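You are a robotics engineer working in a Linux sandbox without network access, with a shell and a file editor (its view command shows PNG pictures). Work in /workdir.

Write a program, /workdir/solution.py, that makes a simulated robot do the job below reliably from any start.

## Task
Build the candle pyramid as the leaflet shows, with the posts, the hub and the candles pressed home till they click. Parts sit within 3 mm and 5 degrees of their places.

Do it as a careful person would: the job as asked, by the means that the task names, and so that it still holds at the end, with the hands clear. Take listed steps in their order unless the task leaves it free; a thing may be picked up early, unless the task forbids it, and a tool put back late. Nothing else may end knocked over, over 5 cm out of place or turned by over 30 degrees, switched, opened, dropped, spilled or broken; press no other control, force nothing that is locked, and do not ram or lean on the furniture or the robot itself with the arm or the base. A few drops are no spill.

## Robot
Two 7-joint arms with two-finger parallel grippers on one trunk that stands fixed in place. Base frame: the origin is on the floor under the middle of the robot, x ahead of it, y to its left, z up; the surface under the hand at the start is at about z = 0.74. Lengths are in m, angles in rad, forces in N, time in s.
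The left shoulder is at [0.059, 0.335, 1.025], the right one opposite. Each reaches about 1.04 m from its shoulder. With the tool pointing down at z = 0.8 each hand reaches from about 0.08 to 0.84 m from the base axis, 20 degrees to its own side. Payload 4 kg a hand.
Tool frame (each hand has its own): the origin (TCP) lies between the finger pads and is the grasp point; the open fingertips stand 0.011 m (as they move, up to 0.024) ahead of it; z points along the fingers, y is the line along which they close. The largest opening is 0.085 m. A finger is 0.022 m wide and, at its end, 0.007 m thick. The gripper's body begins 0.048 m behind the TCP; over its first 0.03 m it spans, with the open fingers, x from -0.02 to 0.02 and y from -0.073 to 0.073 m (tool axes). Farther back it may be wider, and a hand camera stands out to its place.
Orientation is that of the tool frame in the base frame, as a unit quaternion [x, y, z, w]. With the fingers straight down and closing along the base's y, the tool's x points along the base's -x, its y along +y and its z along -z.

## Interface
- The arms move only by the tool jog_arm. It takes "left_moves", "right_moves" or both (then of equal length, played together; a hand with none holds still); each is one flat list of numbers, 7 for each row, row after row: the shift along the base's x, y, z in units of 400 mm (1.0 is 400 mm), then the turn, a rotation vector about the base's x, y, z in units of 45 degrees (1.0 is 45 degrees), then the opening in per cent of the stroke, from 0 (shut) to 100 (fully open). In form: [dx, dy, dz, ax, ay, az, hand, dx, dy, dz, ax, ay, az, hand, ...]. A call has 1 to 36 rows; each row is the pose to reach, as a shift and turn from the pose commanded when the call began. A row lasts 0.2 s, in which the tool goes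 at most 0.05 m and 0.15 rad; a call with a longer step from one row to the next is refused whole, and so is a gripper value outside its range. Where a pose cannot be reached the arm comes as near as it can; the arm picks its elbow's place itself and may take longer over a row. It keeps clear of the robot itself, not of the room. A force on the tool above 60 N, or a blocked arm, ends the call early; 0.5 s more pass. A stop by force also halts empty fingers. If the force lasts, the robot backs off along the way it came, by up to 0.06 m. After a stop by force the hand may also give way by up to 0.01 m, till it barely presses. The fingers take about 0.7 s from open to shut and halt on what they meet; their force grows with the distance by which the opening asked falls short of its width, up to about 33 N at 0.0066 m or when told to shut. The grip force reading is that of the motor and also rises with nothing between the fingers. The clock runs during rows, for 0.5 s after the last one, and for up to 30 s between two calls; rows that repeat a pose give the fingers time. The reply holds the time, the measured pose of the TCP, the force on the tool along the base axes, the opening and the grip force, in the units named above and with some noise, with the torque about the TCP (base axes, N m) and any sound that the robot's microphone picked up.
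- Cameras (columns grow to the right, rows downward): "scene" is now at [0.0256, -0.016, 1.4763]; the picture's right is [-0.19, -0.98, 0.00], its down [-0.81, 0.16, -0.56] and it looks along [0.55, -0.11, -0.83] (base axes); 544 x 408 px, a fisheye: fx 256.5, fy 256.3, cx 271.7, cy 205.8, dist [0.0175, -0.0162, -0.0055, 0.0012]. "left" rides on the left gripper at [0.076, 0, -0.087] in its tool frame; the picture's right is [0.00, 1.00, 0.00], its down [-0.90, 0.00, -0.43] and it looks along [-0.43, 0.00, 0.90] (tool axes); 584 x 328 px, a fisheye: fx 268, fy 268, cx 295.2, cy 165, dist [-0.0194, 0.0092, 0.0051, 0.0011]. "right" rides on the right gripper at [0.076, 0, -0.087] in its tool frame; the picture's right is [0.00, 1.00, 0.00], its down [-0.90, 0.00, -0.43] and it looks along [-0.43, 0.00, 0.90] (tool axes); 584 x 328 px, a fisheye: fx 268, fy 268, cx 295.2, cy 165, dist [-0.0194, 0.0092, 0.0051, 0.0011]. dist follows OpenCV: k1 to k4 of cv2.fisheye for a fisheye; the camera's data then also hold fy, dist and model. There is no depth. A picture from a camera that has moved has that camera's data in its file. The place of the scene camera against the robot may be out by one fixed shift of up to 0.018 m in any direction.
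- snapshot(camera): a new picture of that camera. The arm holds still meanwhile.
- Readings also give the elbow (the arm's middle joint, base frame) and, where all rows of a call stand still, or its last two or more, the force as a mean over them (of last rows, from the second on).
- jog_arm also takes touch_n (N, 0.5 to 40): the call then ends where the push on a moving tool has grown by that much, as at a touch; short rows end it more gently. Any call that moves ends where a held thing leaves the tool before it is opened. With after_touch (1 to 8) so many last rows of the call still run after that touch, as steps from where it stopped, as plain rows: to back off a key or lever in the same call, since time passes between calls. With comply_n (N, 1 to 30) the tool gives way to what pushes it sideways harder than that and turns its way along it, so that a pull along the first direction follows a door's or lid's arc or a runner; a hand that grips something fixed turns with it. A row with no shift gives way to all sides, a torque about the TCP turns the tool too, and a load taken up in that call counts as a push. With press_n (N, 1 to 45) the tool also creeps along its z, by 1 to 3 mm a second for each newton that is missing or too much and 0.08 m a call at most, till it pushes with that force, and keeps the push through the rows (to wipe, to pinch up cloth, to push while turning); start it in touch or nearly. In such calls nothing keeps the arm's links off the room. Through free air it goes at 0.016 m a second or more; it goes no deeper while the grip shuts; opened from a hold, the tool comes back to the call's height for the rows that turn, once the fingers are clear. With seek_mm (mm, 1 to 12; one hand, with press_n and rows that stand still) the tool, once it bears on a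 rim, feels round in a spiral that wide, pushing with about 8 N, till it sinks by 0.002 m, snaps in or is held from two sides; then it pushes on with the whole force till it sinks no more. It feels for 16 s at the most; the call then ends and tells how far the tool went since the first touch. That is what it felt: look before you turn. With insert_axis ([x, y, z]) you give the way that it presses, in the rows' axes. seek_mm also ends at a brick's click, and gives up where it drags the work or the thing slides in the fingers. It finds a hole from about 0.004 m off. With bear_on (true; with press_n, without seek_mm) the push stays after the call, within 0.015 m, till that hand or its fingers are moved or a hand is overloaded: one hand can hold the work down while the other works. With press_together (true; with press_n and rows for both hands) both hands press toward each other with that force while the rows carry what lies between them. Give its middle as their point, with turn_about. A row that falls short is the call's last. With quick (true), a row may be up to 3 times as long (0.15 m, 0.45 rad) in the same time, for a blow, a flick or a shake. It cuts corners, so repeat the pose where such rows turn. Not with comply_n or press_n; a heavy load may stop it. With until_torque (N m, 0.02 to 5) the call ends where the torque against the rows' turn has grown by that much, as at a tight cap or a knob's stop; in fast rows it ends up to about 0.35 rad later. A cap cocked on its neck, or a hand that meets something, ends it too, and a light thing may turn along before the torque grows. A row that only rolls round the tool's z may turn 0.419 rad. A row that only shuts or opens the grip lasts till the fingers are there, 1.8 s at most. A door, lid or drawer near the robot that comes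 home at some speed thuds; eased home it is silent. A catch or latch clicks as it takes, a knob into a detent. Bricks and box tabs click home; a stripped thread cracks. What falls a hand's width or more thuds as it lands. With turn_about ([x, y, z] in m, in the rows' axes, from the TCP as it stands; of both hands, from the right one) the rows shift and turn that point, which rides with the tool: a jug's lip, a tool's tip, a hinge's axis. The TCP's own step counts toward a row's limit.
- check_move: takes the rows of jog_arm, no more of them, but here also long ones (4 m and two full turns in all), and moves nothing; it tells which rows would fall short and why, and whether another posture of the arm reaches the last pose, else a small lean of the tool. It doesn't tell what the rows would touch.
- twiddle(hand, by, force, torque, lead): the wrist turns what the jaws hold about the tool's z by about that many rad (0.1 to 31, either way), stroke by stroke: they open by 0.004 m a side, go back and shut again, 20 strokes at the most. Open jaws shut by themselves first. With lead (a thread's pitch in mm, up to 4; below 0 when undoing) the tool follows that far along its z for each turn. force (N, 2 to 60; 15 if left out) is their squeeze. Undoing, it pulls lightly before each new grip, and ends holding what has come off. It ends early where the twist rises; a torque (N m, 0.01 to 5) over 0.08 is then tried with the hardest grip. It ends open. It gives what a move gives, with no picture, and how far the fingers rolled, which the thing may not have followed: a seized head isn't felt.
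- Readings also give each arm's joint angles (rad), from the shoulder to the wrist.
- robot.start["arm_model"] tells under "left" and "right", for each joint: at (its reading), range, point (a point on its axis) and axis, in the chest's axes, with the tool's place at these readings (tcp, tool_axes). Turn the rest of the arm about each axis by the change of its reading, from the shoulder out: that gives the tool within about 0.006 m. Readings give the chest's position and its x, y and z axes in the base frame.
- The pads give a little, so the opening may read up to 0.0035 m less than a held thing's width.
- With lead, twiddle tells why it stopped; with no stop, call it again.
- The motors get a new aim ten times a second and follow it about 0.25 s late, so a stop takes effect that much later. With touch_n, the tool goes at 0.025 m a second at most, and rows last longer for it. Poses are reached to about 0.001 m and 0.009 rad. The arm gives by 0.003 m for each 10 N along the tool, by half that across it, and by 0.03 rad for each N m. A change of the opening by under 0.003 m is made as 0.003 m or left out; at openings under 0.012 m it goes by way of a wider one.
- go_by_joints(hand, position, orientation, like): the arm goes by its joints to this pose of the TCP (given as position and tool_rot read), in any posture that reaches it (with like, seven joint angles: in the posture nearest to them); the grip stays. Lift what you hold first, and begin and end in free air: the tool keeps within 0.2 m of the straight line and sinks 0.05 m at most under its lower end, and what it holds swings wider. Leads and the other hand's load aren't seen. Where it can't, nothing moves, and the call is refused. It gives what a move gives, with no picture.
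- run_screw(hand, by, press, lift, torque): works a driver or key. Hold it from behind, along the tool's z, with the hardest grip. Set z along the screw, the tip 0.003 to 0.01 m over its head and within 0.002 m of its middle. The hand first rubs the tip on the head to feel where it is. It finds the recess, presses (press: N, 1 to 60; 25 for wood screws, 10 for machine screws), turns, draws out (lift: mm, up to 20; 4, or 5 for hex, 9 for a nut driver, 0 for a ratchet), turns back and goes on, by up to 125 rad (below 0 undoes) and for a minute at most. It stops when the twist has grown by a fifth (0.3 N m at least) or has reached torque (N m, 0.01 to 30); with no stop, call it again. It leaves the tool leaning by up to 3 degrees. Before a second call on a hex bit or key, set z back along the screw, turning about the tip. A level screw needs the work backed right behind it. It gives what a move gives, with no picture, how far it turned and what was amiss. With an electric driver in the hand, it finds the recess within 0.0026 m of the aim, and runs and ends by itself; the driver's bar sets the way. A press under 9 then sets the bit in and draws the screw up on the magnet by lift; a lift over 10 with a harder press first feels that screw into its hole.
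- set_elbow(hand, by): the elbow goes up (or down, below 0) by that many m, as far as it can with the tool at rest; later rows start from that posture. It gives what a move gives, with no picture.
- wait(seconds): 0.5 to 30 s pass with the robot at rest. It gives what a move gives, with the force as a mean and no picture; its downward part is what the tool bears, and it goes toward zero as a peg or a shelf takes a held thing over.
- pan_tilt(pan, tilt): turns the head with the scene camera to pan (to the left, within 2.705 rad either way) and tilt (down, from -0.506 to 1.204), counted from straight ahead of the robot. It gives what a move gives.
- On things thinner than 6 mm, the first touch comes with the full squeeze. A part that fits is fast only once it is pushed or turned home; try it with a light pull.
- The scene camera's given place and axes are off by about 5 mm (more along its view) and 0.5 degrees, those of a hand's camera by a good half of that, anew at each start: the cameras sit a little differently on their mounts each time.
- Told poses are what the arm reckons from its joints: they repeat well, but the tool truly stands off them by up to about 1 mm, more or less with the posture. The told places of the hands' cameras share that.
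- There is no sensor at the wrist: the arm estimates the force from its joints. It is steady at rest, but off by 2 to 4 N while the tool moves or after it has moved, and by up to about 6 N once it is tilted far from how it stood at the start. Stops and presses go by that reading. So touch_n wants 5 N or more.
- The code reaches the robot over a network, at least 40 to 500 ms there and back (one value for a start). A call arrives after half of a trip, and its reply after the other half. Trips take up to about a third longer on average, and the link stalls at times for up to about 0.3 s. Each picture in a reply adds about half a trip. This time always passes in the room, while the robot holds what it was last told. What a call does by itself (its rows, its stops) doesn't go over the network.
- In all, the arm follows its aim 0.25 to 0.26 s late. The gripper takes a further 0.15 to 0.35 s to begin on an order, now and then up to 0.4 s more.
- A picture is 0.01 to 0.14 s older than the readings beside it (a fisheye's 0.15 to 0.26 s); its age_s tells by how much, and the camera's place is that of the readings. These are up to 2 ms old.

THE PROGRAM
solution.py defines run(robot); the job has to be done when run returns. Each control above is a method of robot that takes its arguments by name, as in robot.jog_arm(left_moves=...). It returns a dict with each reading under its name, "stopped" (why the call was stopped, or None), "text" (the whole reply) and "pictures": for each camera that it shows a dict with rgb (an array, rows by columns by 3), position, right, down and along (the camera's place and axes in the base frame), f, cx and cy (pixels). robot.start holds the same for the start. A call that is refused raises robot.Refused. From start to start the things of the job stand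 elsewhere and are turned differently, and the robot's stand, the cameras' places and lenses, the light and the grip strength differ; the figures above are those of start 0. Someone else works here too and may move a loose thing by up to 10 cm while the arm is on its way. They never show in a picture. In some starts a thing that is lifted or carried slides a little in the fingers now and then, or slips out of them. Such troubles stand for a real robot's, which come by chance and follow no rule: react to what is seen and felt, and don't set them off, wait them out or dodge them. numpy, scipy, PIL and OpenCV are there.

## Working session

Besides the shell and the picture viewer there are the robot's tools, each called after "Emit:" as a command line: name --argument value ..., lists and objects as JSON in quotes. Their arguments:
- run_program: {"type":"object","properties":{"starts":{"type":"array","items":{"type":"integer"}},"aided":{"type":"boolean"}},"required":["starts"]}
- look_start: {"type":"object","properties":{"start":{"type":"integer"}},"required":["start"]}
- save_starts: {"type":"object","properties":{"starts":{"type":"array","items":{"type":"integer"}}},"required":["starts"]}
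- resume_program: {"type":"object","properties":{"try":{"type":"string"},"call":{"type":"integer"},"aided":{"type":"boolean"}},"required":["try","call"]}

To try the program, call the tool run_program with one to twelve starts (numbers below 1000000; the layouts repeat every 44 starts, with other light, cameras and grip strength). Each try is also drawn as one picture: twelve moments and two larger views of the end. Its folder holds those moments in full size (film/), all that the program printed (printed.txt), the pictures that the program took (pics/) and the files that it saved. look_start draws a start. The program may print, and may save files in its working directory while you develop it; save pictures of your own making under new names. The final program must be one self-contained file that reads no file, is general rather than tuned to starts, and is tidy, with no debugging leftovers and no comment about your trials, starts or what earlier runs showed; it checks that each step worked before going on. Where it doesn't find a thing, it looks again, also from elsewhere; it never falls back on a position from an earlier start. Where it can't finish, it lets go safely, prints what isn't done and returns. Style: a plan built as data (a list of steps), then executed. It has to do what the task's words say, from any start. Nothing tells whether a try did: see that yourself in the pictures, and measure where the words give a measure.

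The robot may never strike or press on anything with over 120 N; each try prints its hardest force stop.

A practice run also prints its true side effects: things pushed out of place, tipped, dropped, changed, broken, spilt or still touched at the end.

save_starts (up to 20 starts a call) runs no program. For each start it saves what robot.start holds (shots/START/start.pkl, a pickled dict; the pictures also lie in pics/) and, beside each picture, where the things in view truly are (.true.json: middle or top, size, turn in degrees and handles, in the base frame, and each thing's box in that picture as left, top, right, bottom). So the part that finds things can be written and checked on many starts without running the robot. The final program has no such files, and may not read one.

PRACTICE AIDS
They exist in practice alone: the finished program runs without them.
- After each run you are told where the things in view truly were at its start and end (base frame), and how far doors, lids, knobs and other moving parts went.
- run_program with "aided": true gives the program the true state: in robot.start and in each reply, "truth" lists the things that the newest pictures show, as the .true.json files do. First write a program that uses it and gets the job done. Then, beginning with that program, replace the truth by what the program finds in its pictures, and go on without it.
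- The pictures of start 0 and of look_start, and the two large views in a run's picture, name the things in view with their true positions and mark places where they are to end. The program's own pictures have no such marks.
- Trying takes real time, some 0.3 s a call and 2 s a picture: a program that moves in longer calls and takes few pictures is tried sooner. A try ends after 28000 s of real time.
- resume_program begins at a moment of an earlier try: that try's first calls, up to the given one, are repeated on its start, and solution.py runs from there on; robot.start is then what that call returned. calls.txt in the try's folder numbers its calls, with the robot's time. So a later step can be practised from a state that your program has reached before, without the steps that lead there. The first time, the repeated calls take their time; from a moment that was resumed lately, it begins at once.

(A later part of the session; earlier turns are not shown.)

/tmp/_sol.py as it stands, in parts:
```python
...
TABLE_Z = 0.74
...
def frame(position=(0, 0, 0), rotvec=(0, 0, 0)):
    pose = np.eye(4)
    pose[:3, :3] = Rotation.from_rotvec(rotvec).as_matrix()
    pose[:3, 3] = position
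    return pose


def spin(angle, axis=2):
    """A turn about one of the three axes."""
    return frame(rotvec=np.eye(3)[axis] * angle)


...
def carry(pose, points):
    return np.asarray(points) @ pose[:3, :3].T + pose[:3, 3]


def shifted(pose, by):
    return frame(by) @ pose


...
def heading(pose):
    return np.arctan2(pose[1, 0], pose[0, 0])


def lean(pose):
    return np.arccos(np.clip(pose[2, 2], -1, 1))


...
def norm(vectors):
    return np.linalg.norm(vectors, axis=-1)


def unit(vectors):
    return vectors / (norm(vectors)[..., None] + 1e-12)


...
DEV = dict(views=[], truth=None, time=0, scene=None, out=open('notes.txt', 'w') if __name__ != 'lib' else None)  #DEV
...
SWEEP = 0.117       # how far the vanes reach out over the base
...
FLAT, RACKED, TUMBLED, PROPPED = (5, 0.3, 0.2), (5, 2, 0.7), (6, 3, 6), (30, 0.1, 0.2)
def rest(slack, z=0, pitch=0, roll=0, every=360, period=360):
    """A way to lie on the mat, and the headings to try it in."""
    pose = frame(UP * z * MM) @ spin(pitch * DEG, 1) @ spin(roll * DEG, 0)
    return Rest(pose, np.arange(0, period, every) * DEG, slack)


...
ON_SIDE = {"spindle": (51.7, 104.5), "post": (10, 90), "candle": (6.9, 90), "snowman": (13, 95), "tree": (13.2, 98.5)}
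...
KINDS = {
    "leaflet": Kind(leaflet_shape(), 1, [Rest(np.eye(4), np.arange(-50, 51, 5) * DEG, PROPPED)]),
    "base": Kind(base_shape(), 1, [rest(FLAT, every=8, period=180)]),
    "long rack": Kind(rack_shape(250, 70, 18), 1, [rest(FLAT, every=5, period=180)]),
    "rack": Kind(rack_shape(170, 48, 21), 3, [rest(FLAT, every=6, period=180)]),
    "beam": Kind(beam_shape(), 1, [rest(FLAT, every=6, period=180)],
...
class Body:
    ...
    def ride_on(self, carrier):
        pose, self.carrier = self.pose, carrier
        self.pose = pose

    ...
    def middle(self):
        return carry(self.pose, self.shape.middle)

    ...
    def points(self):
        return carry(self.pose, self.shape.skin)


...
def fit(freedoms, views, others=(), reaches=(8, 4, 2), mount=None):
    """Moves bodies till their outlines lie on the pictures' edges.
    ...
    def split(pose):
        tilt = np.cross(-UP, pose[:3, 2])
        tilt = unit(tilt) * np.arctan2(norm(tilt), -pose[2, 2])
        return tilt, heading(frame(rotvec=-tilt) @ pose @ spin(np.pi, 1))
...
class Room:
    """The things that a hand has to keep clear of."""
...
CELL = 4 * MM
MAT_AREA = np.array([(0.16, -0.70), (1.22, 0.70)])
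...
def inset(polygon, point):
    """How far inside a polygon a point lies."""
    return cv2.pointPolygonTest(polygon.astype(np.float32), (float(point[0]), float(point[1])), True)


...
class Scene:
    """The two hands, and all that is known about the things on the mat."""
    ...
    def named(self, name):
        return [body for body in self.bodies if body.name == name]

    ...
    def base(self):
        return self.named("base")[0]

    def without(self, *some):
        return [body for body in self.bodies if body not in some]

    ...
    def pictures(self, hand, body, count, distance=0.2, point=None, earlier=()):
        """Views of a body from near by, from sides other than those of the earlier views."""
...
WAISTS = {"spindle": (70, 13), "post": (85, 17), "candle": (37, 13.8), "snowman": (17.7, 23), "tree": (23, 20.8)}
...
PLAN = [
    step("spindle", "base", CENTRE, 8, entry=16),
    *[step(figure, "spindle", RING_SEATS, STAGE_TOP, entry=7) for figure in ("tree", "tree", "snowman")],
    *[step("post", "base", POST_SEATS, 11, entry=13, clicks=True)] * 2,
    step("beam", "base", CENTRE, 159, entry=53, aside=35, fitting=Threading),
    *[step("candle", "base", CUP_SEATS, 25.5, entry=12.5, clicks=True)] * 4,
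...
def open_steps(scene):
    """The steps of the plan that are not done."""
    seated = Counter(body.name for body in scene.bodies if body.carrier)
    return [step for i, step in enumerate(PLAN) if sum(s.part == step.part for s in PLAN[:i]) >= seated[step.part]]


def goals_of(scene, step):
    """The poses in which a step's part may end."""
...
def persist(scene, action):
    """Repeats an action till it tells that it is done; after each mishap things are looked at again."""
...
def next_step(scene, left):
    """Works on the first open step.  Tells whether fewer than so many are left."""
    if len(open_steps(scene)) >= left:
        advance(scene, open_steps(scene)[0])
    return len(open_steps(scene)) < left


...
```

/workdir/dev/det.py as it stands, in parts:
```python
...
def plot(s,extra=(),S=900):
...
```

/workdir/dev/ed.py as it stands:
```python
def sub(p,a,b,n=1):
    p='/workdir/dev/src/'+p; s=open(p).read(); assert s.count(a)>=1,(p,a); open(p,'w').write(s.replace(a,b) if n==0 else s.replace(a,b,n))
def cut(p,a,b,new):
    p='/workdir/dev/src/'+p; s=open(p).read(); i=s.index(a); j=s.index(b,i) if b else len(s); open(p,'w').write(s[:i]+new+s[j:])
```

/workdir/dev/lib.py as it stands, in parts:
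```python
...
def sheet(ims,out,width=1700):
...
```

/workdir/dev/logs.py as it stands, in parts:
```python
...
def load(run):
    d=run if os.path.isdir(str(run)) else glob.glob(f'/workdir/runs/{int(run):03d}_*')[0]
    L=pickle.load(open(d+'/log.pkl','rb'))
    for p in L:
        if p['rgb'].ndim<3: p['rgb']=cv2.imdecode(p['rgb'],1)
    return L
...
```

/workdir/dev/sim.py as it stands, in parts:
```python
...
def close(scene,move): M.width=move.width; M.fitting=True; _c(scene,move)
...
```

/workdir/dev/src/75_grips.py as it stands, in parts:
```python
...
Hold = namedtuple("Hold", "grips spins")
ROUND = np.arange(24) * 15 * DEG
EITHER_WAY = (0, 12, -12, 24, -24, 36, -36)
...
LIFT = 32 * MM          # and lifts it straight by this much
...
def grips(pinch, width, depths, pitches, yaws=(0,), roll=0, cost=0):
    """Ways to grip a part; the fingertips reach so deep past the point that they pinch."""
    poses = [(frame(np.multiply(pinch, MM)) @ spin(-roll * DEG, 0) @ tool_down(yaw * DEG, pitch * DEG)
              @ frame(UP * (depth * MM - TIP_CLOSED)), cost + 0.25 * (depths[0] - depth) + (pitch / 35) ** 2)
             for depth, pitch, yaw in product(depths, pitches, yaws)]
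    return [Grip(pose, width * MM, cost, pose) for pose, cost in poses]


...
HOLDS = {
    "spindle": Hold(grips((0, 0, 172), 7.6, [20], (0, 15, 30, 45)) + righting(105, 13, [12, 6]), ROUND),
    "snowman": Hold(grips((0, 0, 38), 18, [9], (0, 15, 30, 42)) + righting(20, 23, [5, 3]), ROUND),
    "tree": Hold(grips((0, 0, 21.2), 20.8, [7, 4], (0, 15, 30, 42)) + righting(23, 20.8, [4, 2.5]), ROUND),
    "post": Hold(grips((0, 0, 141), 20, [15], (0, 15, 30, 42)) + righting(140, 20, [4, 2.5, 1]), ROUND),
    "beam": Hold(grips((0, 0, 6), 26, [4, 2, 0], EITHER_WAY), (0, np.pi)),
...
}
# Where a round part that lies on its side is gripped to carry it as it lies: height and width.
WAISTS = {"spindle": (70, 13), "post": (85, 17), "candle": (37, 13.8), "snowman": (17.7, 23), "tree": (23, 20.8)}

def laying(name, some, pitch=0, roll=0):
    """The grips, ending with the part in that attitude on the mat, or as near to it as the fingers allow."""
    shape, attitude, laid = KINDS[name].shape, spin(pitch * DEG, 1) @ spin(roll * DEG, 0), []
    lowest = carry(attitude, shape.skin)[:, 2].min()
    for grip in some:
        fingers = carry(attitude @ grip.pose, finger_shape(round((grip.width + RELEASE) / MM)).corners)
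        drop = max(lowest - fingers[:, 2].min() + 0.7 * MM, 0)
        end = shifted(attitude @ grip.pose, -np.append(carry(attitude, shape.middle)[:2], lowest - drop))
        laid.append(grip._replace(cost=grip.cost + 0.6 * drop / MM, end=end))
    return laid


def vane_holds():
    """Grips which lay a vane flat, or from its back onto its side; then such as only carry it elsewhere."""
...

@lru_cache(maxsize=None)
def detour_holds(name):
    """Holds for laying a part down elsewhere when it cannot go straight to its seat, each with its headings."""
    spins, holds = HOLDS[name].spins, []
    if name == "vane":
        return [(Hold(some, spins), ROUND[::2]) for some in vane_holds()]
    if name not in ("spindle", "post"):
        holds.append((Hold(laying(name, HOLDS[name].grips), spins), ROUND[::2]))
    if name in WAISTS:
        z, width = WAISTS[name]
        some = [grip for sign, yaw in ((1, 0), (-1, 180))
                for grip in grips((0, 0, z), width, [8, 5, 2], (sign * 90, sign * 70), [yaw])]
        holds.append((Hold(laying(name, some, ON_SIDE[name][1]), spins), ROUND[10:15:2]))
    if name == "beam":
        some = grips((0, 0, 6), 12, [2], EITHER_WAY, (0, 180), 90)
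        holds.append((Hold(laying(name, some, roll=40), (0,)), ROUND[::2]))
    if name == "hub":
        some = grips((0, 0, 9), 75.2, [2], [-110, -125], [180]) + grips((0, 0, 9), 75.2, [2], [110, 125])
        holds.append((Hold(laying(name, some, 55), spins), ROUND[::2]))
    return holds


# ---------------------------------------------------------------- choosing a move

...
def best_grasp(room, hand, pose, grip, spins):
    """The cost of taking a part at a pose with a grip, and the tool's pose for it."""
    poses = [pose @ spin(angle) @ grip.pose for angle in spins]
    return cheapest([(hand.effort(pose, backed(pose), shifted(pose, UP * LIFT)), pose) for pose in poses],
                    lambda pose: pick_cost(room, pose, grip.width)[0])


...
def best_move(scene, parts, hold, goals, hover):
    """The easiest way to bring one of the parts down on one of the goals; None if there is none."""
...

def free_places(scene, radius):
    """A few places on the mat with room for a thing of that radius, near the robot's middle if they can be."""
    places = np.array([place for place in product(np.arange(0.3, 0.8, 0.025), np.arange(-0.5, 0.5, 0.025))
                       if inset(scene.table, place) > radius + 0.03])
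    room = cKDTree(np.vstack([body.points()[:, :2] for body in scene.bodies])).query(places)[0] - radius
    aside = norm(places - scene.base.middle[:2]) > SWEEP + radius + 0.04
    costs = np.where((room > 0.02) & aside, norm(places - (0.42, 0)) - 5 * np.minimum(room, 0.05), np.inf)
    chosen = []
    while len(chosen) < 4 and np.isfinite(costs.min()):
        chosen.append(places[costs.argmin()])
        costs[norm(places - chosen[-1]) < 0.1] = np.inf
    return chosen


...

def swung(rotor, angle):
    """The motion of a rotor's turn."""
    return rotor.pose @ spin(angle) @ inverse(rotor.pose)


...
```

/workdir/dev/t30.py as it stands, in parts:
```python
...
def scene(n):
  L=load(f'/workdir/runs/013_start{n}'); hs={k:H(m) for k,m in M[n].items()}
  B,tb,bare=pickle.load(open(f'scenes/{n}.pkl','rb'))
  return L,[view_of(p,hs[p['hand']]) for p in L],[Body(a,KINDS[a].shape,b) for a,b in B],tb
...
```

```bash
cd /workdir/runs; grep -v " mv " 017_start16/notes.txt | cut -c1-170 | sed -n 1,70p
```

```text
[98] mount left [ 0.1 -0.7 -0.8][0.1 0.2 0. ] [510.4   9.8 740. ][90.  -0.  -0.2] 0.69
[98] mount right [ 5.9 -0.3  2.8][-0.2  0.  -0.1] [510.3  10.2 740. ][90.2 -0.  -0.2] 0.66
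[98] locate leaflet 1 [(0.83, 2)]
[98] locate spindle 1 [(0.83, 0)]
[185] mount left [-0.5 -1.7 -0.4][0.  0.3 0.1] [510.5  10.1 740.1][90.  -0.1 -0.3] 0.71
[185] mount right [ 5.3 -0.9  3.1][-0.2  0.1 -0.1] [510.2  10.  740.1][90.  -0.1 -0.3] 0.70
[211] examine vane ('[-0.6  0.3 -0.6][ 2.1 -5.2 -2.7]', 78, 0.69, 0.32)
[211] TRUTH vane [-0.9  0.1 -0.4] yaw 80.00 79 tilt 77 77.66
[211] DETOUR 12.24 left 11.80 [ 272.1 -299.8  746.3][ 79.5  -6.5 -77.6] [386.  180.4 760.8][150.    9.5 -34. ]
[249] examine vane ('[ 0.5 -0.3 -0.3][-0.8  2.4  1.2]', 75, 0.78, 0.49)
[249] TRUTH vane [-0.8  0.3  0.7] yaw 80.00 80 tilt 77 75.43
[249] DETOUR 12.81 left 11.80 [ 272.6 -300.   746. ][ 80.4  -5.3 -75.4] [386.  180.4 760.8][150.    9.5 -34. ]
[264] pre vane [-0.3  0.1  0.1][ 0.  -0.   0.2] sup 0.86 0.60 195
[264] TRUTH vane [-0.3  0.1  0.6] yaw 80.00 81 tilt 77 75.46
[270] closed vane 12.00 of 11.80
[279] held vane [0.  0.2 0.5][-0.   0.3  0.7] sup 0.75 0.49 88
[279] TRUTH vane [0.3 0.8 0.1] yaw 150.00 151 tilt 36 35.18
[287] elbow 0.12 0.00
[307] examine vane ('[-2.2 -3.1 -6.6][-3.7  0.6 -2.4]', 32, 0.82, 0.63)
[307] TRUTH vane [-0.5 -0.5  0.4] yaw 148.00 148 tilt 32 32.04
[307] DETOUR 8.57 right 16.70 [384.6 177.6 752.8][148.1  10.7 -30.4] [ 634.2 -300.9  753. ][  0.   11.  -29.5]
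[346] examine vane ('[-0.3  0.1 -0. ][ 0.7 -0.2  0.1]', 33, 0.81, 0.57)
[346] TRUTH vane [-0.1 -0.6  0.3] yaw 148.00 148 tilt 32 32.66
[346] DETOUR 8.21 right 16.70 [384.3 177.8 752.7][148.   10.6 -31.1] [ 634.2 -300.9  753. ][  0.   11.  -29.5]
[363] pre vane [ 0.1 -0.  -0. ][-0.1  0.1 -0.1] sup 0.85 0.59 204
[363] TRUTH vane [-0.3 -0.7  0.3] yaw 148.00 148 tilt 32 32.49
[370] closed vane 17.30 of 16.70
[380] held vane [-0.5  0.4 -0.9][-0.1 -2.1 -1.1] sup 0.85 0.71 139
[380] TRUTH vane [ 0.6  0.2 -0.1] yaw -1.00 -1 tilt 29 30.98
[408] examine vane ('[ 0.4 -0.9  0.2][-0.2  0.   0.1]', 32, 0.76, 0.56)
[408] TRUTH vane [ 0.  -0.1  0.2] yaw 0.00 0 tilt 32 31.58
[408] DETOUR 6.26 right 16.70 [ 635.1 -302.   753. ][  0.2  10.8 -29.9] [351.7 158.9 752.1][ 90.   -5.6 -77. ]
[422] pre vane [ 0.1  0.1 -0.3][-0.  -0.1 -0. ] sup 0.87 0.72 200
[422] TRUTH vane [-0.1 -0.2  0.4] yaw 0.00 0 tilt 32 31.59
[428] closed vane 16.70 of 16.70
[439] TROUBLE the right hand did not get there (stopped in row 7 (right hand): the held thing left the tool; the commanded pose is now the measured one)
[463] examine vane ('[ 24.6 -12.1   1.7][ 6.8 14.9  0.3]', 33, 0.78, 0.57)
[463] TRUTH vane [-0.2  0.   0.2] yaw 12.00 13 tilt 32 32.56
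[463] TROUBLE no hand gets at the vane
[486] examine vane ('[-0.  -0.  -0.2][ 0.8 -0.  -0.2]', 32, 0.8, 0.56)
[486] TRUTH vane [-0.2  0.1  0.2] yaw 12.00 13 tilt 32 31.75
[486] TROUBLE no hand gets at the vane
[486] elbow 0.02 0.01
[508] examine vane ('[-0.1 -0.   0.2][ 0.3  0.1 -0.2]', 31, 0.78, 0.57)
[508] TRUTH vane [-0.1  0.2 -0. ] yaw 12.00 12 tilt 32 31.49
[508] TROUBLE no hand gets at the vane
[529] examine vane ('[-0.1 -0.2 -0.3][0.1 0.1 0.2]', 31, 0.85, 0.62)
[529] TRUTH vane [-0.   0.2  0.3] yaw 12.00 13 tilt 32 31.44
[529] TROUBLE no hand gets at the vane
[551] examine vane ('[0.1 0.1 0.3][0.1 0.1 0.1]', 31, 0.81, 0.58)
[551] TRUTH vane [-0.1 -0.   0. ] yaw 12.00 13 tilt 32 31.38
[551] TROUBLE no hand gets at the vane
[572] examine vane ('[ 0.1  0.1 -0.2][-0.3 -0.  -0.3]', 32, 0.83, 0.59)
[572] TRUTH vane [-0.2  0.1  0.3] yaw 12.00 12 tilt 32 31.65
[572] TROUBLE no hand gets at the vane
[593] examine vane ('[-0.  -0.1  0.4][0.4 0.2 0.2]', 31, 0.83, 0.57)
[593] TRUTH vane [-0.2  0.1 -0. ] yaw 12.00 13 tilt 32 31.25
[593] TROUBLE no hand gets at the vane
[615] examine vane ('[-0.2 -0.1 -0.4][ 0.2 -0.1  0.1]', 31, 0.81, 0.58)
[615] TRUTH vane [-0.   0.1  0.3] yaw 12.00 13 tilt 32 31.07
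[615] TROUBLE no hand gets at the vane
[636] examine vane ('[ 0.1 -0.1  0.1][-1.3 -0.3  0. ]', 32, 0.79, 0.57)
[636] TRUTH vane [-0.2  0.3  0.2] yaw 12.00 13 tilt 32 32.31
[636] TROUBLE no hand gets at the vane
[658] examine vane ('[-0.1  0.4 -0.1][ 1.3  0.2 -0.5]', 31, 0.78, 0.57)
[658] TRUTH vane [-0.1  0.1  0.2] yaw 12.00 12 tilt 32 30.99
[658] TROUBLE no hand gets at the vane
[680] examine vane ('[ 0.2 -0.1  0.1][-0.6 -0.   0.2]', 32, 0.8, 0.56)
[680] TRUTH vane [-0.3  0.   0.2] yaw 12.00 13 tilt 32 31.60
[680] TROUBLE no hand gets at the vane
```

```bash
cd /workdir/runs && awk '/^\[428\] closed/,/^\[463\] examine/' 017_start16/notes.txt | cut -c1-330; grep -h -B3 -A3 "left the tool" 015_start4/notes.txt | cut -c1-260 | head -12
```

```text
[428] closed vane 16.70 of 16.70
[430]    mv r 6 [ 652.  -304.2  808.1] err [-0.1  0.1 -0.2][ 0.1 -0.  -0. ] w 16.70 F [-1.3  1.2 -0.5] q [-0.1  1.1 -0.1  1.  -0.2  1.3  0.1]  
[433]    mv r 24 [ 541.2 -248.4  842.3] err [ 240.3 -356.1   37.3][ 22.1  31.9 -73. ] w 0.00 F [-0.7 -0.2 -0.5] q [-0.   0.6 -0.2  1.7  0.1  0.8  0. ]  stopped in row 7 (right hand): the held thing left the tool; the commanded 
[434]    mv r 2 [ 541.3 -248.3  842.4] err [0.1 0.1 0.1][0.1 0.1 0. ] w 0.00 F [ 0.  -1.3 -1. ] q [-0.   0.6 -0.2  1.7  0.1  0.8  0. ]  
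[436]    mv r 2 [ 541.3 -248.3  842.4] err [0. 0. 0.][0. 0. 0.] w 0.00 F [ 0.  -1.3 -1. ] q [-0.   0.6 -0.2  1.7  0.1  0.8  0. ]  
[437]    mv r 2 [ 541.3 -248.3  842.4] err [0. 0. 0.][0. 0. 0.] w 38.80 F [-0.1 -1.3 -1. ] q [-0.   0.6 -0.2  1.7  0.1  0.8  0. ]  
[439]    mv r 5 [ 540.1 -251.3  882.1] err [-0.   0.3 -0.1][0. 0. 0.] w 38.80 F [-1.8  0.2 -0.6] q [-0.   0.6 -0.2  1.7  0.   0.9  0. ]  
[439] TROUBLE the right hand did not get there (stopped in row 7 (right hand): the held thing left the tool; the commanded pose is now the measured one)
[443]    mv r 15 [ 592.1 -261.1  845.7] err [ 0.1 -0.3  0.1][-0.3  0.1  0.1] w 38.80 F [-1.3  1.  -0.5] q [ 0.1  0.8  0.   1.3 -0.2  1.2 -0.7]  
[449]    mv r 24 [ 566.2 -193.3  825.3] err [0.1 0.2 0. ][-0.1  0.1 -0.4] w 38.80 F [-1.2  0.5 -1.8] q [ 0.5  0.9 -0.1  1.4  0.6  1.2  0.3]  
[452]    mv r 10 [ 559.1 -175.4  819.7] err [ 0.1 -0.3 -0. ][0.2 0.2 0.2] w 38.80 F [-0.1  1.2 -1.4] q [ 0.6  1.  -0.2  1.3  0.8  1.3  0.7]  
[458]    mv r 24 [ 551.8 -234.6  828. ] err [-0.3  0.5 -0.1][ 0.1  0.3 -0.1] w 38.80 F [-0.1  0.2 -0.9] q [ 0.4  0.6  0.1  1.8  0.2  0.6 -0.7]  
[463]    mv r 23 [ 545.7 -286.9  835. ] err [-0.4 -0.3 -0.4][-0.1  0.   0.1] w 38.80 F [ 0.9 -0.1  0. ] q [-0.2  0.6 -0.   1.9 -0.7  0.6 -1.3]  
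[463] examine vane ('[ 24.6 -12.1   1.7][ 6.8 14.9  0.3]', 33, 0.78, 0.57)
[406]    mv l 2 [349.  145.8 776.8] err [ 0.1 -0.4  0.3][-0.4 -0.  -0.1] w 20.10 F [-1.1  0.2  1.1]  
[406] closed tree 20.10 of 20.80
[408]    mv l 6 [349.  146.8 808.6] err [ 0.   1.  -0.2][ 0.  0. -0.] w 20.10 F [-1.   0.3  0.8]  
[410]    mv l 24 [399.9  63.4 833.7] err [-103.2  106.2  -16.1][-18.2  -6.7  50.5] w 0.00 F [-0.6  0.9  1.6]  stopped in row 11 (left hand): the held thing left the tool; the commanded 
[412]    mv l 2 [400.   63.2 833.7] err [ 0.1 -0.2  0. ][0. 0. 0.] w 0.00 F [-0.2  0.3  1.2]  
[414]    mv l 2 [400.   63.2 833.7] err [0. 0. 0.][0. 0. 0.] w 42.80 F [-0.1  0.5  1.2]  
[415]    mv l 5 [400.9  53.6 872.6] err [ 0.2 -0.2  0. ][0. 0. 0.] w 42.80 F [-0.5  0.4  1.5]  
[415] TROUBLE the left hand did not get there (stopped in row 11 (left hand): the held thing left the tool; the commanded pose is now the measured one)
[417]    mv l 7 [411.5  45.7 862.6] err [0.2 0.1 0.2][-0.2  0.1 -0.1] w 42.80 F [-0.8  0.2  1.6]  
[423]    mv l 24 [418.   86.9 862.2] err [-0.5  0.1 -0.2][-0.1 -0.   0.2] w 42.80 F [-0.1  0.9  0.6]  
[424]    mv l 1 [419.   86.6 862.6] err [ 0.5 -0.2  0.2][-0.1 -0.   0.2] w 42.80 F [-0.4  1.2  0.6]  
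```

```bash
cd /workdir/dev && cat > sim2.py <<'E'
# rehearse the recovery of one fallen part
from lib import *
import lib, sim, det, traceback
def examine(s,part,hand):
    M=sim.M; part.witnesses=[hand] if part.lost else part.witnesses+[hand]
    s.pictures(hand,part,3)
    if not M.fitting and part is M.last:
        K=KINDS[part.name]; P=part.pose; mid=part.middle
        if part.name=='vane':
            roll=np.degrees(np.arctan2(P[2,1],P[2,2])); r=(K.rests[0] if -42<roll<25 else K.rests[1] if -132<roll<=-42 else K.rests[2]).pose; yaw=heading(P)
        elif part.name in WAISTS and lean(P)>1: r=rest(0,*ON_SIDE[part.name]).pose; yaw=np.arctan2(P[1,2],P[0,2])
        else: r=np.eye(4); yaw=heading(P)
        P=spin(yaw)@r; part.pose=shifted(P,np.append((mid-carry(P,part.shape.middle))[:2],TABLE_Z)); M.fitting=True
    part.lost=False
Scene.examine=examine
lib.detour=sim._d
def trial(n,name,seed,keep=False):
    g=np.random.default_rng(seed); B,tb,_=pickle.load(open(f'scenes/{n}.pkl','rb')); f=f'/tmp/d{os.getpid()}.pkl'; pickle.dump(([(a,b,None) for a,b in B],tb),open(f,'wb')); s=det.load(f); M=sim.M; M.fitting=True; M.last=None
    for h in s.hands: M.st[h.side+'_position']=h.home[:3,3]; M.st[h.side+'_tool_rot']=Rotation.from_matrix(h.home[:3,:3]).as_quat()
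    idx=[i for i,st in enumerate(PLAN) if st.part==name]; i=idx[-1]
    for st in PLAN[:i]:
        loose=[p for p in s.named(st.part) if not p.carrier]; p=loose[g.integers(len(loose))]; G=goals_of(s,st); p.pose=G[g.integers(len(G))]; p.ride_on(s.named(st.host)[0]); p.clicked=st.clicks
    p=[p for p in s.named(name) if not p.carrier][0]; o=p.middle[:2]; K=KINDS[name]; tree=cKDTree(np.vstack([b.points() for b in s.without(p)])); tree2=cKDTree(np.vstack([b.points()[b.points()[:,2]<.79,:2] for b in s.without(p)]))
    ways=[w for w in K.falls if carry(w.pose,K.shape.skin)[:,2].min()<.005]
    if name in WAISTS: ways=[rest(0,*ON_SIDE[name])]
    if name=='vane': ways=K.rests[:3]
    if name=='beam': ways=[rest(0,13,0,90)]
    if name=='hub': ways=[rest(0,33,155)]
    for k in range(3000):
        P=spin(g.uniform(0,6.28))@ways[g.integers(len(ways))].pose; c=o+unit(s.base.middle[:2]-o)*g.uniform(.03,.12)+g.normal(0,.04+k*2e-5,2)
        p.pose=shifted(P,np.append(c-carry(P,K.shape.middle)[:2],TABLE_Z))
        if tree2.query(p.points()[:,:2])[0].min()>.006 and inset(tb,c)>.04: break
    p.lost=True; out=f'/tmp/s2_{os.getpid()}.txt'; DEV['out']=open(out,'w'); t0=time.time(); left=len(open_steps(s)); res='ok'; start=p.pose
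    try: persist(s,lambda:next_step(s,left))
    except Trouble as t: res='FAIL '+str(t)
    DEV['out'].close(); L=[]
    for l in open(out):
        w=l.split()
        if w[1]=='PLAN': L.append(f"{float(w[3]):.0f}{w[4][0]}" if len(w)>3 else '-')
        elif w[1] in('TURN','DETOUR'): L.append(w[1][0]+f"{float(w[2]):.0f}")
        elif w[1]=='TROUBLE': L.append('['+' '.join(w[2:6])+']')
        elif w[1]=='UNREACHABLE' and L[-1:]!=['UNR']: L.append('UNR')
    print(n,name,seed,res,' '.join(L[:14]),np.round(carry(start,K.shape.middle)[:2],2),f'{time.time()-t0:.0f}s',flush=True)
    p.pose=start if res!='ok' and not keep else p.pose
    return s,p,res
SC=(0,1,3,4,5,11,14,15,16,17,18,19)
if __name__=='__main__':
    for name in sys.argv[1].split(','):
        for seed in range(int(sys.argv[2]),int(sys.argv[3])):
            try: trial(SC[seed%12],name,seed)
            except Exception: traceback.print_exc()
E
(OMP_NUM_THREADS=1 timeout 560 python3 sim2.py tree,snowman,beam 0 10 > /tmp/a.txt 2>&1 &) ; OMP_NUM_THREADS=1 timeout 560 python3 sim2.py candle,post,spindle,hub 0 10 > /tmp/b.txt 2>&1; cat /tmp/a.txt /tmp/b.txt
```

```text
0 tree 0 ok 12l [0.38 0.11] 3s
1 tree 1 ok - D12 12r 12r [0.67 0.4 ] 31s
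3 tree 2 ok - D12 12r 12r [0.61 0.4 ] 12s
4 tree 3 FAIL no hand gets at the tree - [no hand gets at] - [no hand gets at] - [no hand gets at] - [no hand gets at] - [no hand gets at] - [no hand gets at] - [no hand gets at] [0.39 0.09] 28s
5 tree 4 ok 10r 10r [0.4  0.16] 8s
11 tree 5 ok - D11 - D11 10l [0.49 0.25] 8s
14 tree 6 ok 14l 14l [ 0.55 -0.15] 13s
15 tree 7 ok 18l [0.51 0.32] 25s
16 tree 8 ok 10r 10r [0.51 0.19] 12s
17 tree 9 ok - D14 - D14 10r [0.56 0.22] 12s
0 snowman 0 ok 12r T1 10l [0.42 0.01] 10s
1 snowman 1 ok - D16 10r 10r [0.44 0.31] 15s
3 snowman 2 ok - D14 10r 10r [0.56 0.16] 53s
4 snowman 3 ok 11r 11r [0.42 0.25] 29s
5 snowman 4 ok - T1 10r [ 0.41 -0.22] 6s
11 snowman 5 ok - D9 10r 10r [0.59 0.31] 8s
14 snowman 6 ok 10l [0.57 0.37] 15s
15 snowman 7 ok 11r [ 0.56 -0.11] 3s
16 snowman 8 ok 12r 12r [0.64 0.03] 26s
17 snowman 9 ok 13l T4 10l [0.59 0.2 ] 7s
0 beam 0 ok - D3 - D3 4l [ 0.37 -0.1 ] 2s
1 beam 1 ok - D3 - D3 2r [0.42 0.04] 4s
3 beam 2 ok - D4 - D4 5l [ 0.45 -0.03] 7s
4 beam 3 ok - D3 3l [0.36 0.  ] 3s
5 beam 4 FAIL no hand gets at the beam - D3 - D3 - [no hand gets at] - [no hand gets at] - [no hand gets at] - [no hand gets at] - [no hand gets at] [ 0.47 -0.1 ] 11s
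11 beam 5 ok - D3 5r [ 0.5  -0.01] 3s
14 beam 6 ok - D7 - D7 6l [ 0.57 -0.03] 4s
15 beam 7 ok - D3 - D3 8r [0.51 0.05] 3s
16 beam 8 ok - D3 - D3 2r [0.35 0.04] 6s
17 beam 9 FAIL no hand gets at the beam - [no hand gets at] - [no hand gets at] - [no hand gets at] - [no hand gets at] - [no hand gets at] - [no hand gets at] - [no hand gets at] [0.48 0.08] 4s
0 candle 0 ok 11r 11r [0.45 0.16] 2s
1 candle 1 ok 14l [0.55 0.49] 2s
/tmp/_sol.py:2115: UserWarning: Gimbal lock detected. Setting third angle to zero since it is not possible to uniquely determine all angles.
  detour(scene, parts)
3 candle 2 ok - D11 10l 10l [0.53 0.05] 4s
4 candle 3 ok 17l [0.51 0.33] 1s
5 candle 4 ok - D11 9l 9l [0.59 0.25] 5s
11 candle 5 FAIL no hand gets at the candle - [no hand gets at] - [no hand gets at] - [no hand gets at] - [no hand gets at] - [no hand gets at] - [no hand gets at] - [no hand gets at] [0.5  0.27] 23s
14 candle 6 ok - D9 9l [0.64 0.07] 4s
15 candle 7 ok - D10 - D10 16r [0.55 0.13] 31s
16 candle 8 ok - D10 12l [0.39 0.34] 5s
17 candle 9 ok 14l [0.54 0.25] 1s
0 post 0 ok - D8 13l [0.7  0.12] 28s
1 post 1 ok 11l [0.65 0.32] 1s
3 post 2 ok 12l [0.72 0.1 ] 4s
4 post 3 FAIL no hand gets at the post - [no hand gets at] - [no hand gets at] - [no hand gets at] - [no hand gets at] - [no hand gets at] - [no hand gets at] - [no hand gets at] [0.55 0.33] 10s
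5 post 4 ok - D14 13l [0.73 0.13] 28s
11 post 5 FAIL no hand gets at the post - [no hand gets at] - [no hand gets at] - [no hand gets at] - [no hand gets at] - [no hand gets at] - [no hand gets at] - [no hand gets at] [0.64 0.3 ] 5s
14 post 6 ok - D7 13l [0.64 0.1 ] 29s
15 post 7 FAIL no hand gets at the post - [no hand gets at] - [no hand gets at] - [no hand gets at] - [no hand gets at] - [no hand gets at] - [no hand gets at] - [no hand gets at] [0.82 0.36] 5s
16 post 8 FAIL no hand gets at the post - [no hand gets at] - [no hand gets at] - [no hand gets at] - [no hand gets at] - [no hand gets at] - [no hand gets at] - [no hand gets at] [0.52 0.26] 9s
17 post 9 FAIL no hand gets at the post - [no hand gets at] - [no hand gets at] - [no hand gets at] - [no hand gets at] - [no hand gets at] - [no hand gets at] - [no hand gets at] [0.77 0.22] 6s
0 spindle 0 ok 10l [0.77 0.14] 2s
1 spindle 1 ok 10l [0.69 0.24] 2s
3 spindle 2 FAIL no hand gets at the spindle - [no hand gets at] - [no hand gets at] - [no hand gets at] - [no hand gets at] - [no hand gets at] - [no hand gets at] - [no hand gets at] [0.63 0.04] 5s
4 spindle 3 ok - D9 8l [0.75 0.18] 5s
5 spindle 4 FAIL no hand gets at the spindle - [no hand gets at] - [no hand gets at] - [no hand gets at] - [no hand gets at] - [no hand gets at] - [no hand gets at] - [no hand gets at] [0.8  0.12] 6s
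11 spindle 5 FAIL no hand gets at the spindle - [no hand gets at] - [no hand gets at] - [no hand gets at] - [no hand gets at] - [no hand gets at] - [no hand gets at] - [no hand gets at] [0.43 0.23] 5s
14 spindle 6 ok 14r 14r [0.78 0.01] 15s
15 spindle 7 FAIL no hand gets at the spindle - [no hand gets at] - [no hand gets at] - [no hand gets at] - [no hand gets at] - [no hand gets at] - [no hand gets at] - [no hand gets at] [0.87 0.23] 3s
16 spindle 8 ok 10l [0.64 0.17] 1s
17 spindle 9 FAIL no hand gets at the spindle - [no hand gets at] - [no hand gets at] - [no hand gets at] - [no hand gets at] - [no hand gets at] - [no hand gets at] - [no hand gets at] [0.7  0.45] 7s
0 hub 0 ok - D15 - D15 1r 1r [0.48 0.04] 5s
1 hub 1 ok - D12 2l [0.47 0.24] 5s
3 hub 2 ok - D12 - D12 1r 1r [0.51 0.03] 4s
4 hub 3 ok - D19 2l [0.49 0.17] 5s
5 hub 4 ok - D12 3l [0.51 0.05] 3s
```

```bash
cd /workdir/dev && python3 - <<'E'
from ed import *
cut('75_grips.py','''@lru_cache(maxsize=None)
def detour_holds''','''# ---------------------------------------------------------------- choosing a move''','''@lru_cache(maxsize=None)
def detours(name):
    """Grips for laying down a part that cannot go straight to its seat, each lot with how the part then lies."""
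    if name == "vane":
        return [(some, KINDS[name].rests[0].pose) for some in vane_holds()]
    lots, upright = [], np.eye(4)
    if name not in ("spindle", "post"):
        lots.append((laying(name, HOLDS[name].grips), upright))
    if name in WAISTS:
        some = [grip for (z, width), (sign, yaw) in product(WAISTS[name], ((1, 0), (-1, 180)))
                for grip in grips((0, 0, z), width, [8, 5, 2], sign * np.array([90, 75, 105, 60, 120]), [yaw])]
        lots.append((laying(name, some, ON_SIDE[name][1]), rest(FLAT, *ON_SIDE[name]).pose))
    if name == "beam":
        some = [grip for x in (0, 35, -35) for grip in grips((x, 0, 6), 12, [2], EITHER_WAY, (0, 180), 90, abs(x) / 20)]
        lots.append((laying(name, some, roll=35), upright))
    if name == "hub":
        some = grips((0, 0, 9), 75.2, [2], [-110, -125], [180]) + grips((0, 0, 9), 75.2, [2], [110, 125])
        lots.append((laying(name, some, 55), upright))
    return lots


''')
cut('75_grips.py','# Where a round part that lies','\n\ndef laying','''# Where a round part that lies on its side is gripped to carry it as it lies: heights and widths.
WAISTS = {"spindle": [(70, 13), (105, 13)], "post": [(85, 16.8), (55, 18.6), (112, 15.3)],
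          "candle": [(37, 13.8), (16, 13.8), (54, 13.8)], "snowman": [(17.7, 23)], "tree": [(23, 20.8), (6, 24)]}
''')
cut('75_grips.py','def free_places(','def swung(','''def free_places(scene, parts, lying):
    """A few places on the mat with room for a part, the handiest first, each with the headings that fit."""
    shape, others = parts[0].shape, scene.without(*parts) if len(parts) == 1 else scene.bodies
    cells = MAT_AREA[0] + CELL * np.indices((np.ptp(MAT_AREA, axis=0) / CELL).astype(int)).transpose(1, 2, 0)
    free = np.zeros(cells.shape[:2], np.uint8)
    cv2.fillConvexPoly(free, ((scene.table - MAT_AREA[0]) / CELL).astype(np.int32)[:, ::-1], 1)
    free = cv2.erode(free, np.ones((11, 11)))
    free[norm(cells - scene.base.middle[:2]) < (SWEEP + 0.03 if parts[0].name == "vane" else 0.1)] = 0
    for body in others:
        taken = ((body.points()[:, :2] - MAT_AREA[0]) / CELL).astype(np.int32)
        cv2.fillConvexPoly(free, cv2.convexHull(taken[:, ::-1].copy()), 0)
    space = cv2.distanceTransform(free, cv2.DIST_L2, 3) * CELL
    places = np.array(list(product(np.arange(0.3, 0.8, 0.02), np.arange(-0.54, 0.55, 0.02))))
    prints = np.array([carry(spin(yaw) @ lying, shape.skin[::5])[:, :2] for yaw in ROUND[::2]])
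    under = ((places[:, None, None] + prints - MAT_AREA[0]) / CELL).astype(int)
    room = space[under[..., 0], under[..., 1]].min(2)
    costs = np.where(room.max(1) > 0.012, norm(places - (0.42, 0)) - 8 * np.minimum(room, 0.04).mean(1), np.inf)
    for _ in range(8):
        if np.isfinite(costs.min()):
            best = costs.argmin()
            costs[norm(places - places[best]) < 0.07] = np.inf
            yield [frame((*places[best], TABLE_Z)) @ spin(yaw) for yaw in ROUND[::2][room[best] > 0.012]]


def best_detour(scene, parts):
    """The easiest way to lay one of the parts down on a free place, if possible so that both hands get at it."""
    hold, room = HOLDS[parts[0].name], Room(scene.without(*parts), TABLE_Z)

    def takers(pose):
        return sum(any(best_grasp(room, hand, pose, grip, hold.spins)[0] < 4 for grip in hold.grips)
                   for hand in scene.hands)

    for some, lying in detours(parts[0].name):
        if any(np.isfinite(best_grasp(Room(scene.without(part), TABLE_Z), hand, part.pose, grip, hold.spins)[0])
               for part, hand, grip in product(parts, scene.hands, some)):
            lying = shifted(lying, -carry(lying, parts[0].shape.middle) * (1, 1, 0))
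            places = list(free_places(scene, parts, lying))
            count = lru_cache(None)(lambda i, j: takers(places[i][j] @ lying))
            for least, (i, goals) in product((2, 1), enumerate(places)):
                goals = [goal for j, goal in enumerate(goals) if count(i, j) >= least]
                if move := goals and best_move(scene, parts, Hold(some, hold.spins), goals, LIFT):
                    return move
    return None


''')
E
sed -i 's/warn//' sim2.py; cat > t43.py <<'E'
import sim2,det,warnings
warnings.simplefilter('ignore')
from lib import *
ims=[]
for a in sys.argv[1:]:
    name,seed=a.split(':'); s,p,res=sim2.trial(sim2.SC[int(seed)%12],name,int(seed))
    if res!='ok': im=det.plot(s,[p.points()],S=420); cv2.putText(im,a,(5,15),0,.5,(0,0,0)); ims.append(im)
if ims: sheet(ims,f'/workdir/v/{sys.argv[1][:2]}.png',1800)
E
(OMP_NUM_THREADS=1 timeout 560 python3 t43.py tree:3 beam:4 beam:9 candle:5 post:3 post:5 post:7 > /tmp/a.txt 2>&1 &) ; OMP_NUM_THREADS=1 timeout 560 python3 t43.py post:8 post:9 spindle:2 spindle:4 spindle:5 spindle:7 spindle:9 > /tmp/b.txt 2>&1; sleep 20; cut -c1-150 /tmp/a.txt /tmp/b.txt
```

```text
4 tree 3 ok - D10 - D10 10l [0.39 0.09] 13s
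5 beam 4 ok - D5 2r 2r [ 0.47 -0.1 ] 14s
17 beam 9 ok - D4 5l [0.48 0.08] 3s
11 candle 5 FAIL no hand gets at the candle - [no hand gets at] - [no hand gets at] - [no hand gets at] - [no hand gets at] - [no hand gets at] - [no 
4 post 3 FAIL no hand gets at the post - [no hand gets at] - [no hand gets at] - [no hand gets at] - [no hand gets at] - [no hand gets at] - [no hand 
16 post 8 ok - D11 11l [0.52 0.26] 3s
17 post 9 ok - D10 11l [0.77 0.22] 3s
3 spindle 2 ok - D6 - D6 10l 10l [0.63 0.04] 4s
5 spindle 4 ok - D15 9r 9r [0.8  0.12] 9s
11 spindle 5 ok - D8 9l [0.43 0.23] 3s
15 spindle 7 ok - D11 11r [0.87 0.23] 3s
17 spindle 9 ok - D10 12r 12r [0.7  0.45] 14s
```

```bash
cd /workdir/dev && sleep 30; cut -c1-150 /tmp/a.txt; (OMP_NUM_THREADS=1 timeout 500 python3 sim2.py post,tree 10 24 > /tmp/a2.txt 2>&1 &) ; OMP_NUM_THREADS=1 timeout 500 python3 sim2.py spindle,candle,hub 10 24 > /tmp/b2.txt 2>&1; cat /tmp/a2.txt /tmp/b2.txt | sed 's/\(- \[no hand gets at\] \)\+/NO /' | cut -c1-120
```

```text
4 tree 3 ok - D10 - D10 10l [0.39 0.09] 13s
5 beam 4 ok - D5 2r 2r [ 0.47 -0.1 ] 14s
17 beam 9 ok - D4 5l [0.48 0.08] 3s
11 candle 5 FAIL no hand gets at the candle - [no hand gets at] - [no hand gets at] - [no hand gets at] - [no hand gets at] - [no hand gets at] - [no 
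4 post 3 FAIL no hand gets at the post - [no hand gets at] - [no hand gets at] - [no hand gets at] - [no hand gets at] - [no hand gets at] - [no hand 
11 post 5 ok - D8 10r 10r [0.64 0.3 ] 3s
15 post 7 ok - D11 9r [0.82 0.36] 9s
/tmp/_sol.py:2127: UserWarning: Gimbal lock detected. Setting third angle to zero since it is not possible to uniquely d
  detour(scene, parts)
18 post 10 ok - D8 9r 9r [0.64 0.14] 3s
19 post 11 ok 9l [0.62 0.16] 1s
0 post 12 ok 13r 13r [0.69 0.11] 7s
1 post 13 ok 8l [0.68 0.34] 2s
3 post 14 ok 10l [0.56 0.16] 1s
4 post 15 ok - D8 10l [0.53 0.22] 10s
5 post 16 ok - D9 11r 11r [0.75 0.17] 3s
11 post 17 ok - D7 10r 10r [0.6  0.36] 3s
14 post 18 ok 12l [0.86 0.22] 2s
15 post 19 ok - D9 9r [0.66 0.24] 3s
16 post 20 ok - D7 10l [0.5  0.24] 3s
17 post 21 ok - D10 11r 11r [0.76 0.35] 6s
18 post 22 ok - D14 9r 9r [0.77 0.11] 17s
19 post 23 ok 14l [0.61 0.22] 1s
18 tree 10 ok - D8 11r 11r [0.5  0.21] 17s
19 tree 11 ok - D11 11l 11l [0.55 0.28] 10s
0 tree 12 ok - D13 - D13 13l 13l [0.44 0.25] 13s
1 tree 13 ok 15l [0.69 0.45] 39s
3 tree 14 ok 11l [0.42 0.23] 4s
4 tree 15 ok - D9 10l [0.5  0.45] 8s
5 tree 16 ok - D14 - D14 11r 11r [0.53 0.11] 31s
11 tree 17 ok 10r 10r [0.41 0.16] 21s
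18 spindle 10 ok 11l [0.86 0.14] 2s
19 spindle 11 ok 10r 10r [0.3  0.16] 2s
0 spindle 12 ok 10r 10r [0.69 0.07] 2s
1 spindle 13 ok - D19 - D19 9r [0.74 0.2 ] 5s
3 spindle 14 ok - D8 - D8 10l 10l [0.6  0.03] 4s
4 spindle 15 ok 9l [0.76 0.24] 2s
5 spindle 16 ok 10r 10r [0.77 0.12] 3s
11 spindle 17 ok 13l [0.46 0.25] 2s
14 spindle 18 ok 13l [0.75 0.01] 2s
15 spindle 19 ok - D10 11r [0.88 0.15] 19s
16 spindle 20 ok 11r 11r [0.53 0.18] 2s
17 spindle 21 ok - D16 12r 12r [0.83 0.47] 10s
18 spindle 22 ok - D14 9l [0.88 0.08] 6s
19 spindle 23 ok - D7 9l [0.33 0.12] 5s
18 candle 10 FAIL no hand gets at the candle NO [0.55 0.08] 55s
19 candle 11 ok 14l [0.39 0.13] 2s
0 candle 12 ok 11l [0.56 0.35] 1s
1 candle 13 ok 14r 14r [0.53 0.31] 2s
3 candle 14 ok 13l [0.52 0.13] 2s
/tmp/_sol.py:2127: UserWarning: Gimbal lock detected. Setting third angle to zero since it is not possible to uniquely d
  detour(scene, parts)
4 candle 15 ok - D15 - D15 10l [0.54 0.21] 10s
5 candle 16 ok - D11 13l 13l [ 0.57 -0.  ] 6s
11 candle 17 ok 15l [0.63 0.3 ] 2s
14 candle 18 ok 13l [0.67 0.1 ] 1s
15 candle 19 ok 14l [0.65 0.37] 1s
16 candle 20 ok - D10 11r [0.41 0.26] 10s
17 candle 21 ok 13r 13r [0.59 0.22] 2s
18 candle 22 ok 16l [0.5  0.22] 1s
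19 candle 23 ok 14l [0.35 0.22] 1s
18 hub 10 ok - D12 - D12 2r 2r [0.59 0.02] 5s
19 hub 11 ok - D14 1r 1r [0.45 0.01] 3s
0 hub 12 ok - D14 1r 1r [0.5  0.13] 3s
1 hub 13 ok - D16 1l 1l [0.52 0.17] 3s
3 hub 14 ok - D12 - D12 1r 1r [ 0.42 -0.02] 3s
4 hub 15 ok - D13 - D13 1l [0.48 0.16] 3s
5 hub 16 ok - D13 2r 2r [0.56 0.02] 3s
11 hub 17 ok - D12 - D12 2l [0.6  0.16] 3s
14 hub 18 ok - D12 3r 3r [0.55 0.23] 2s
15 hub 19 ok - D13 3l [0.6  0.14] 3s
16 hub 20 ok - D16 - D16 1r 1r [0.37 0.38] 4s
17 hub 21 ok - D13 2l [0.47 0.43] 2s
18 hub 22 ok - D15 2r 2r [0.63 0.  ] 4s
19 hub 23 ok - D15 - D15 1r 1r [ 0.43 -0.04] 5s
```

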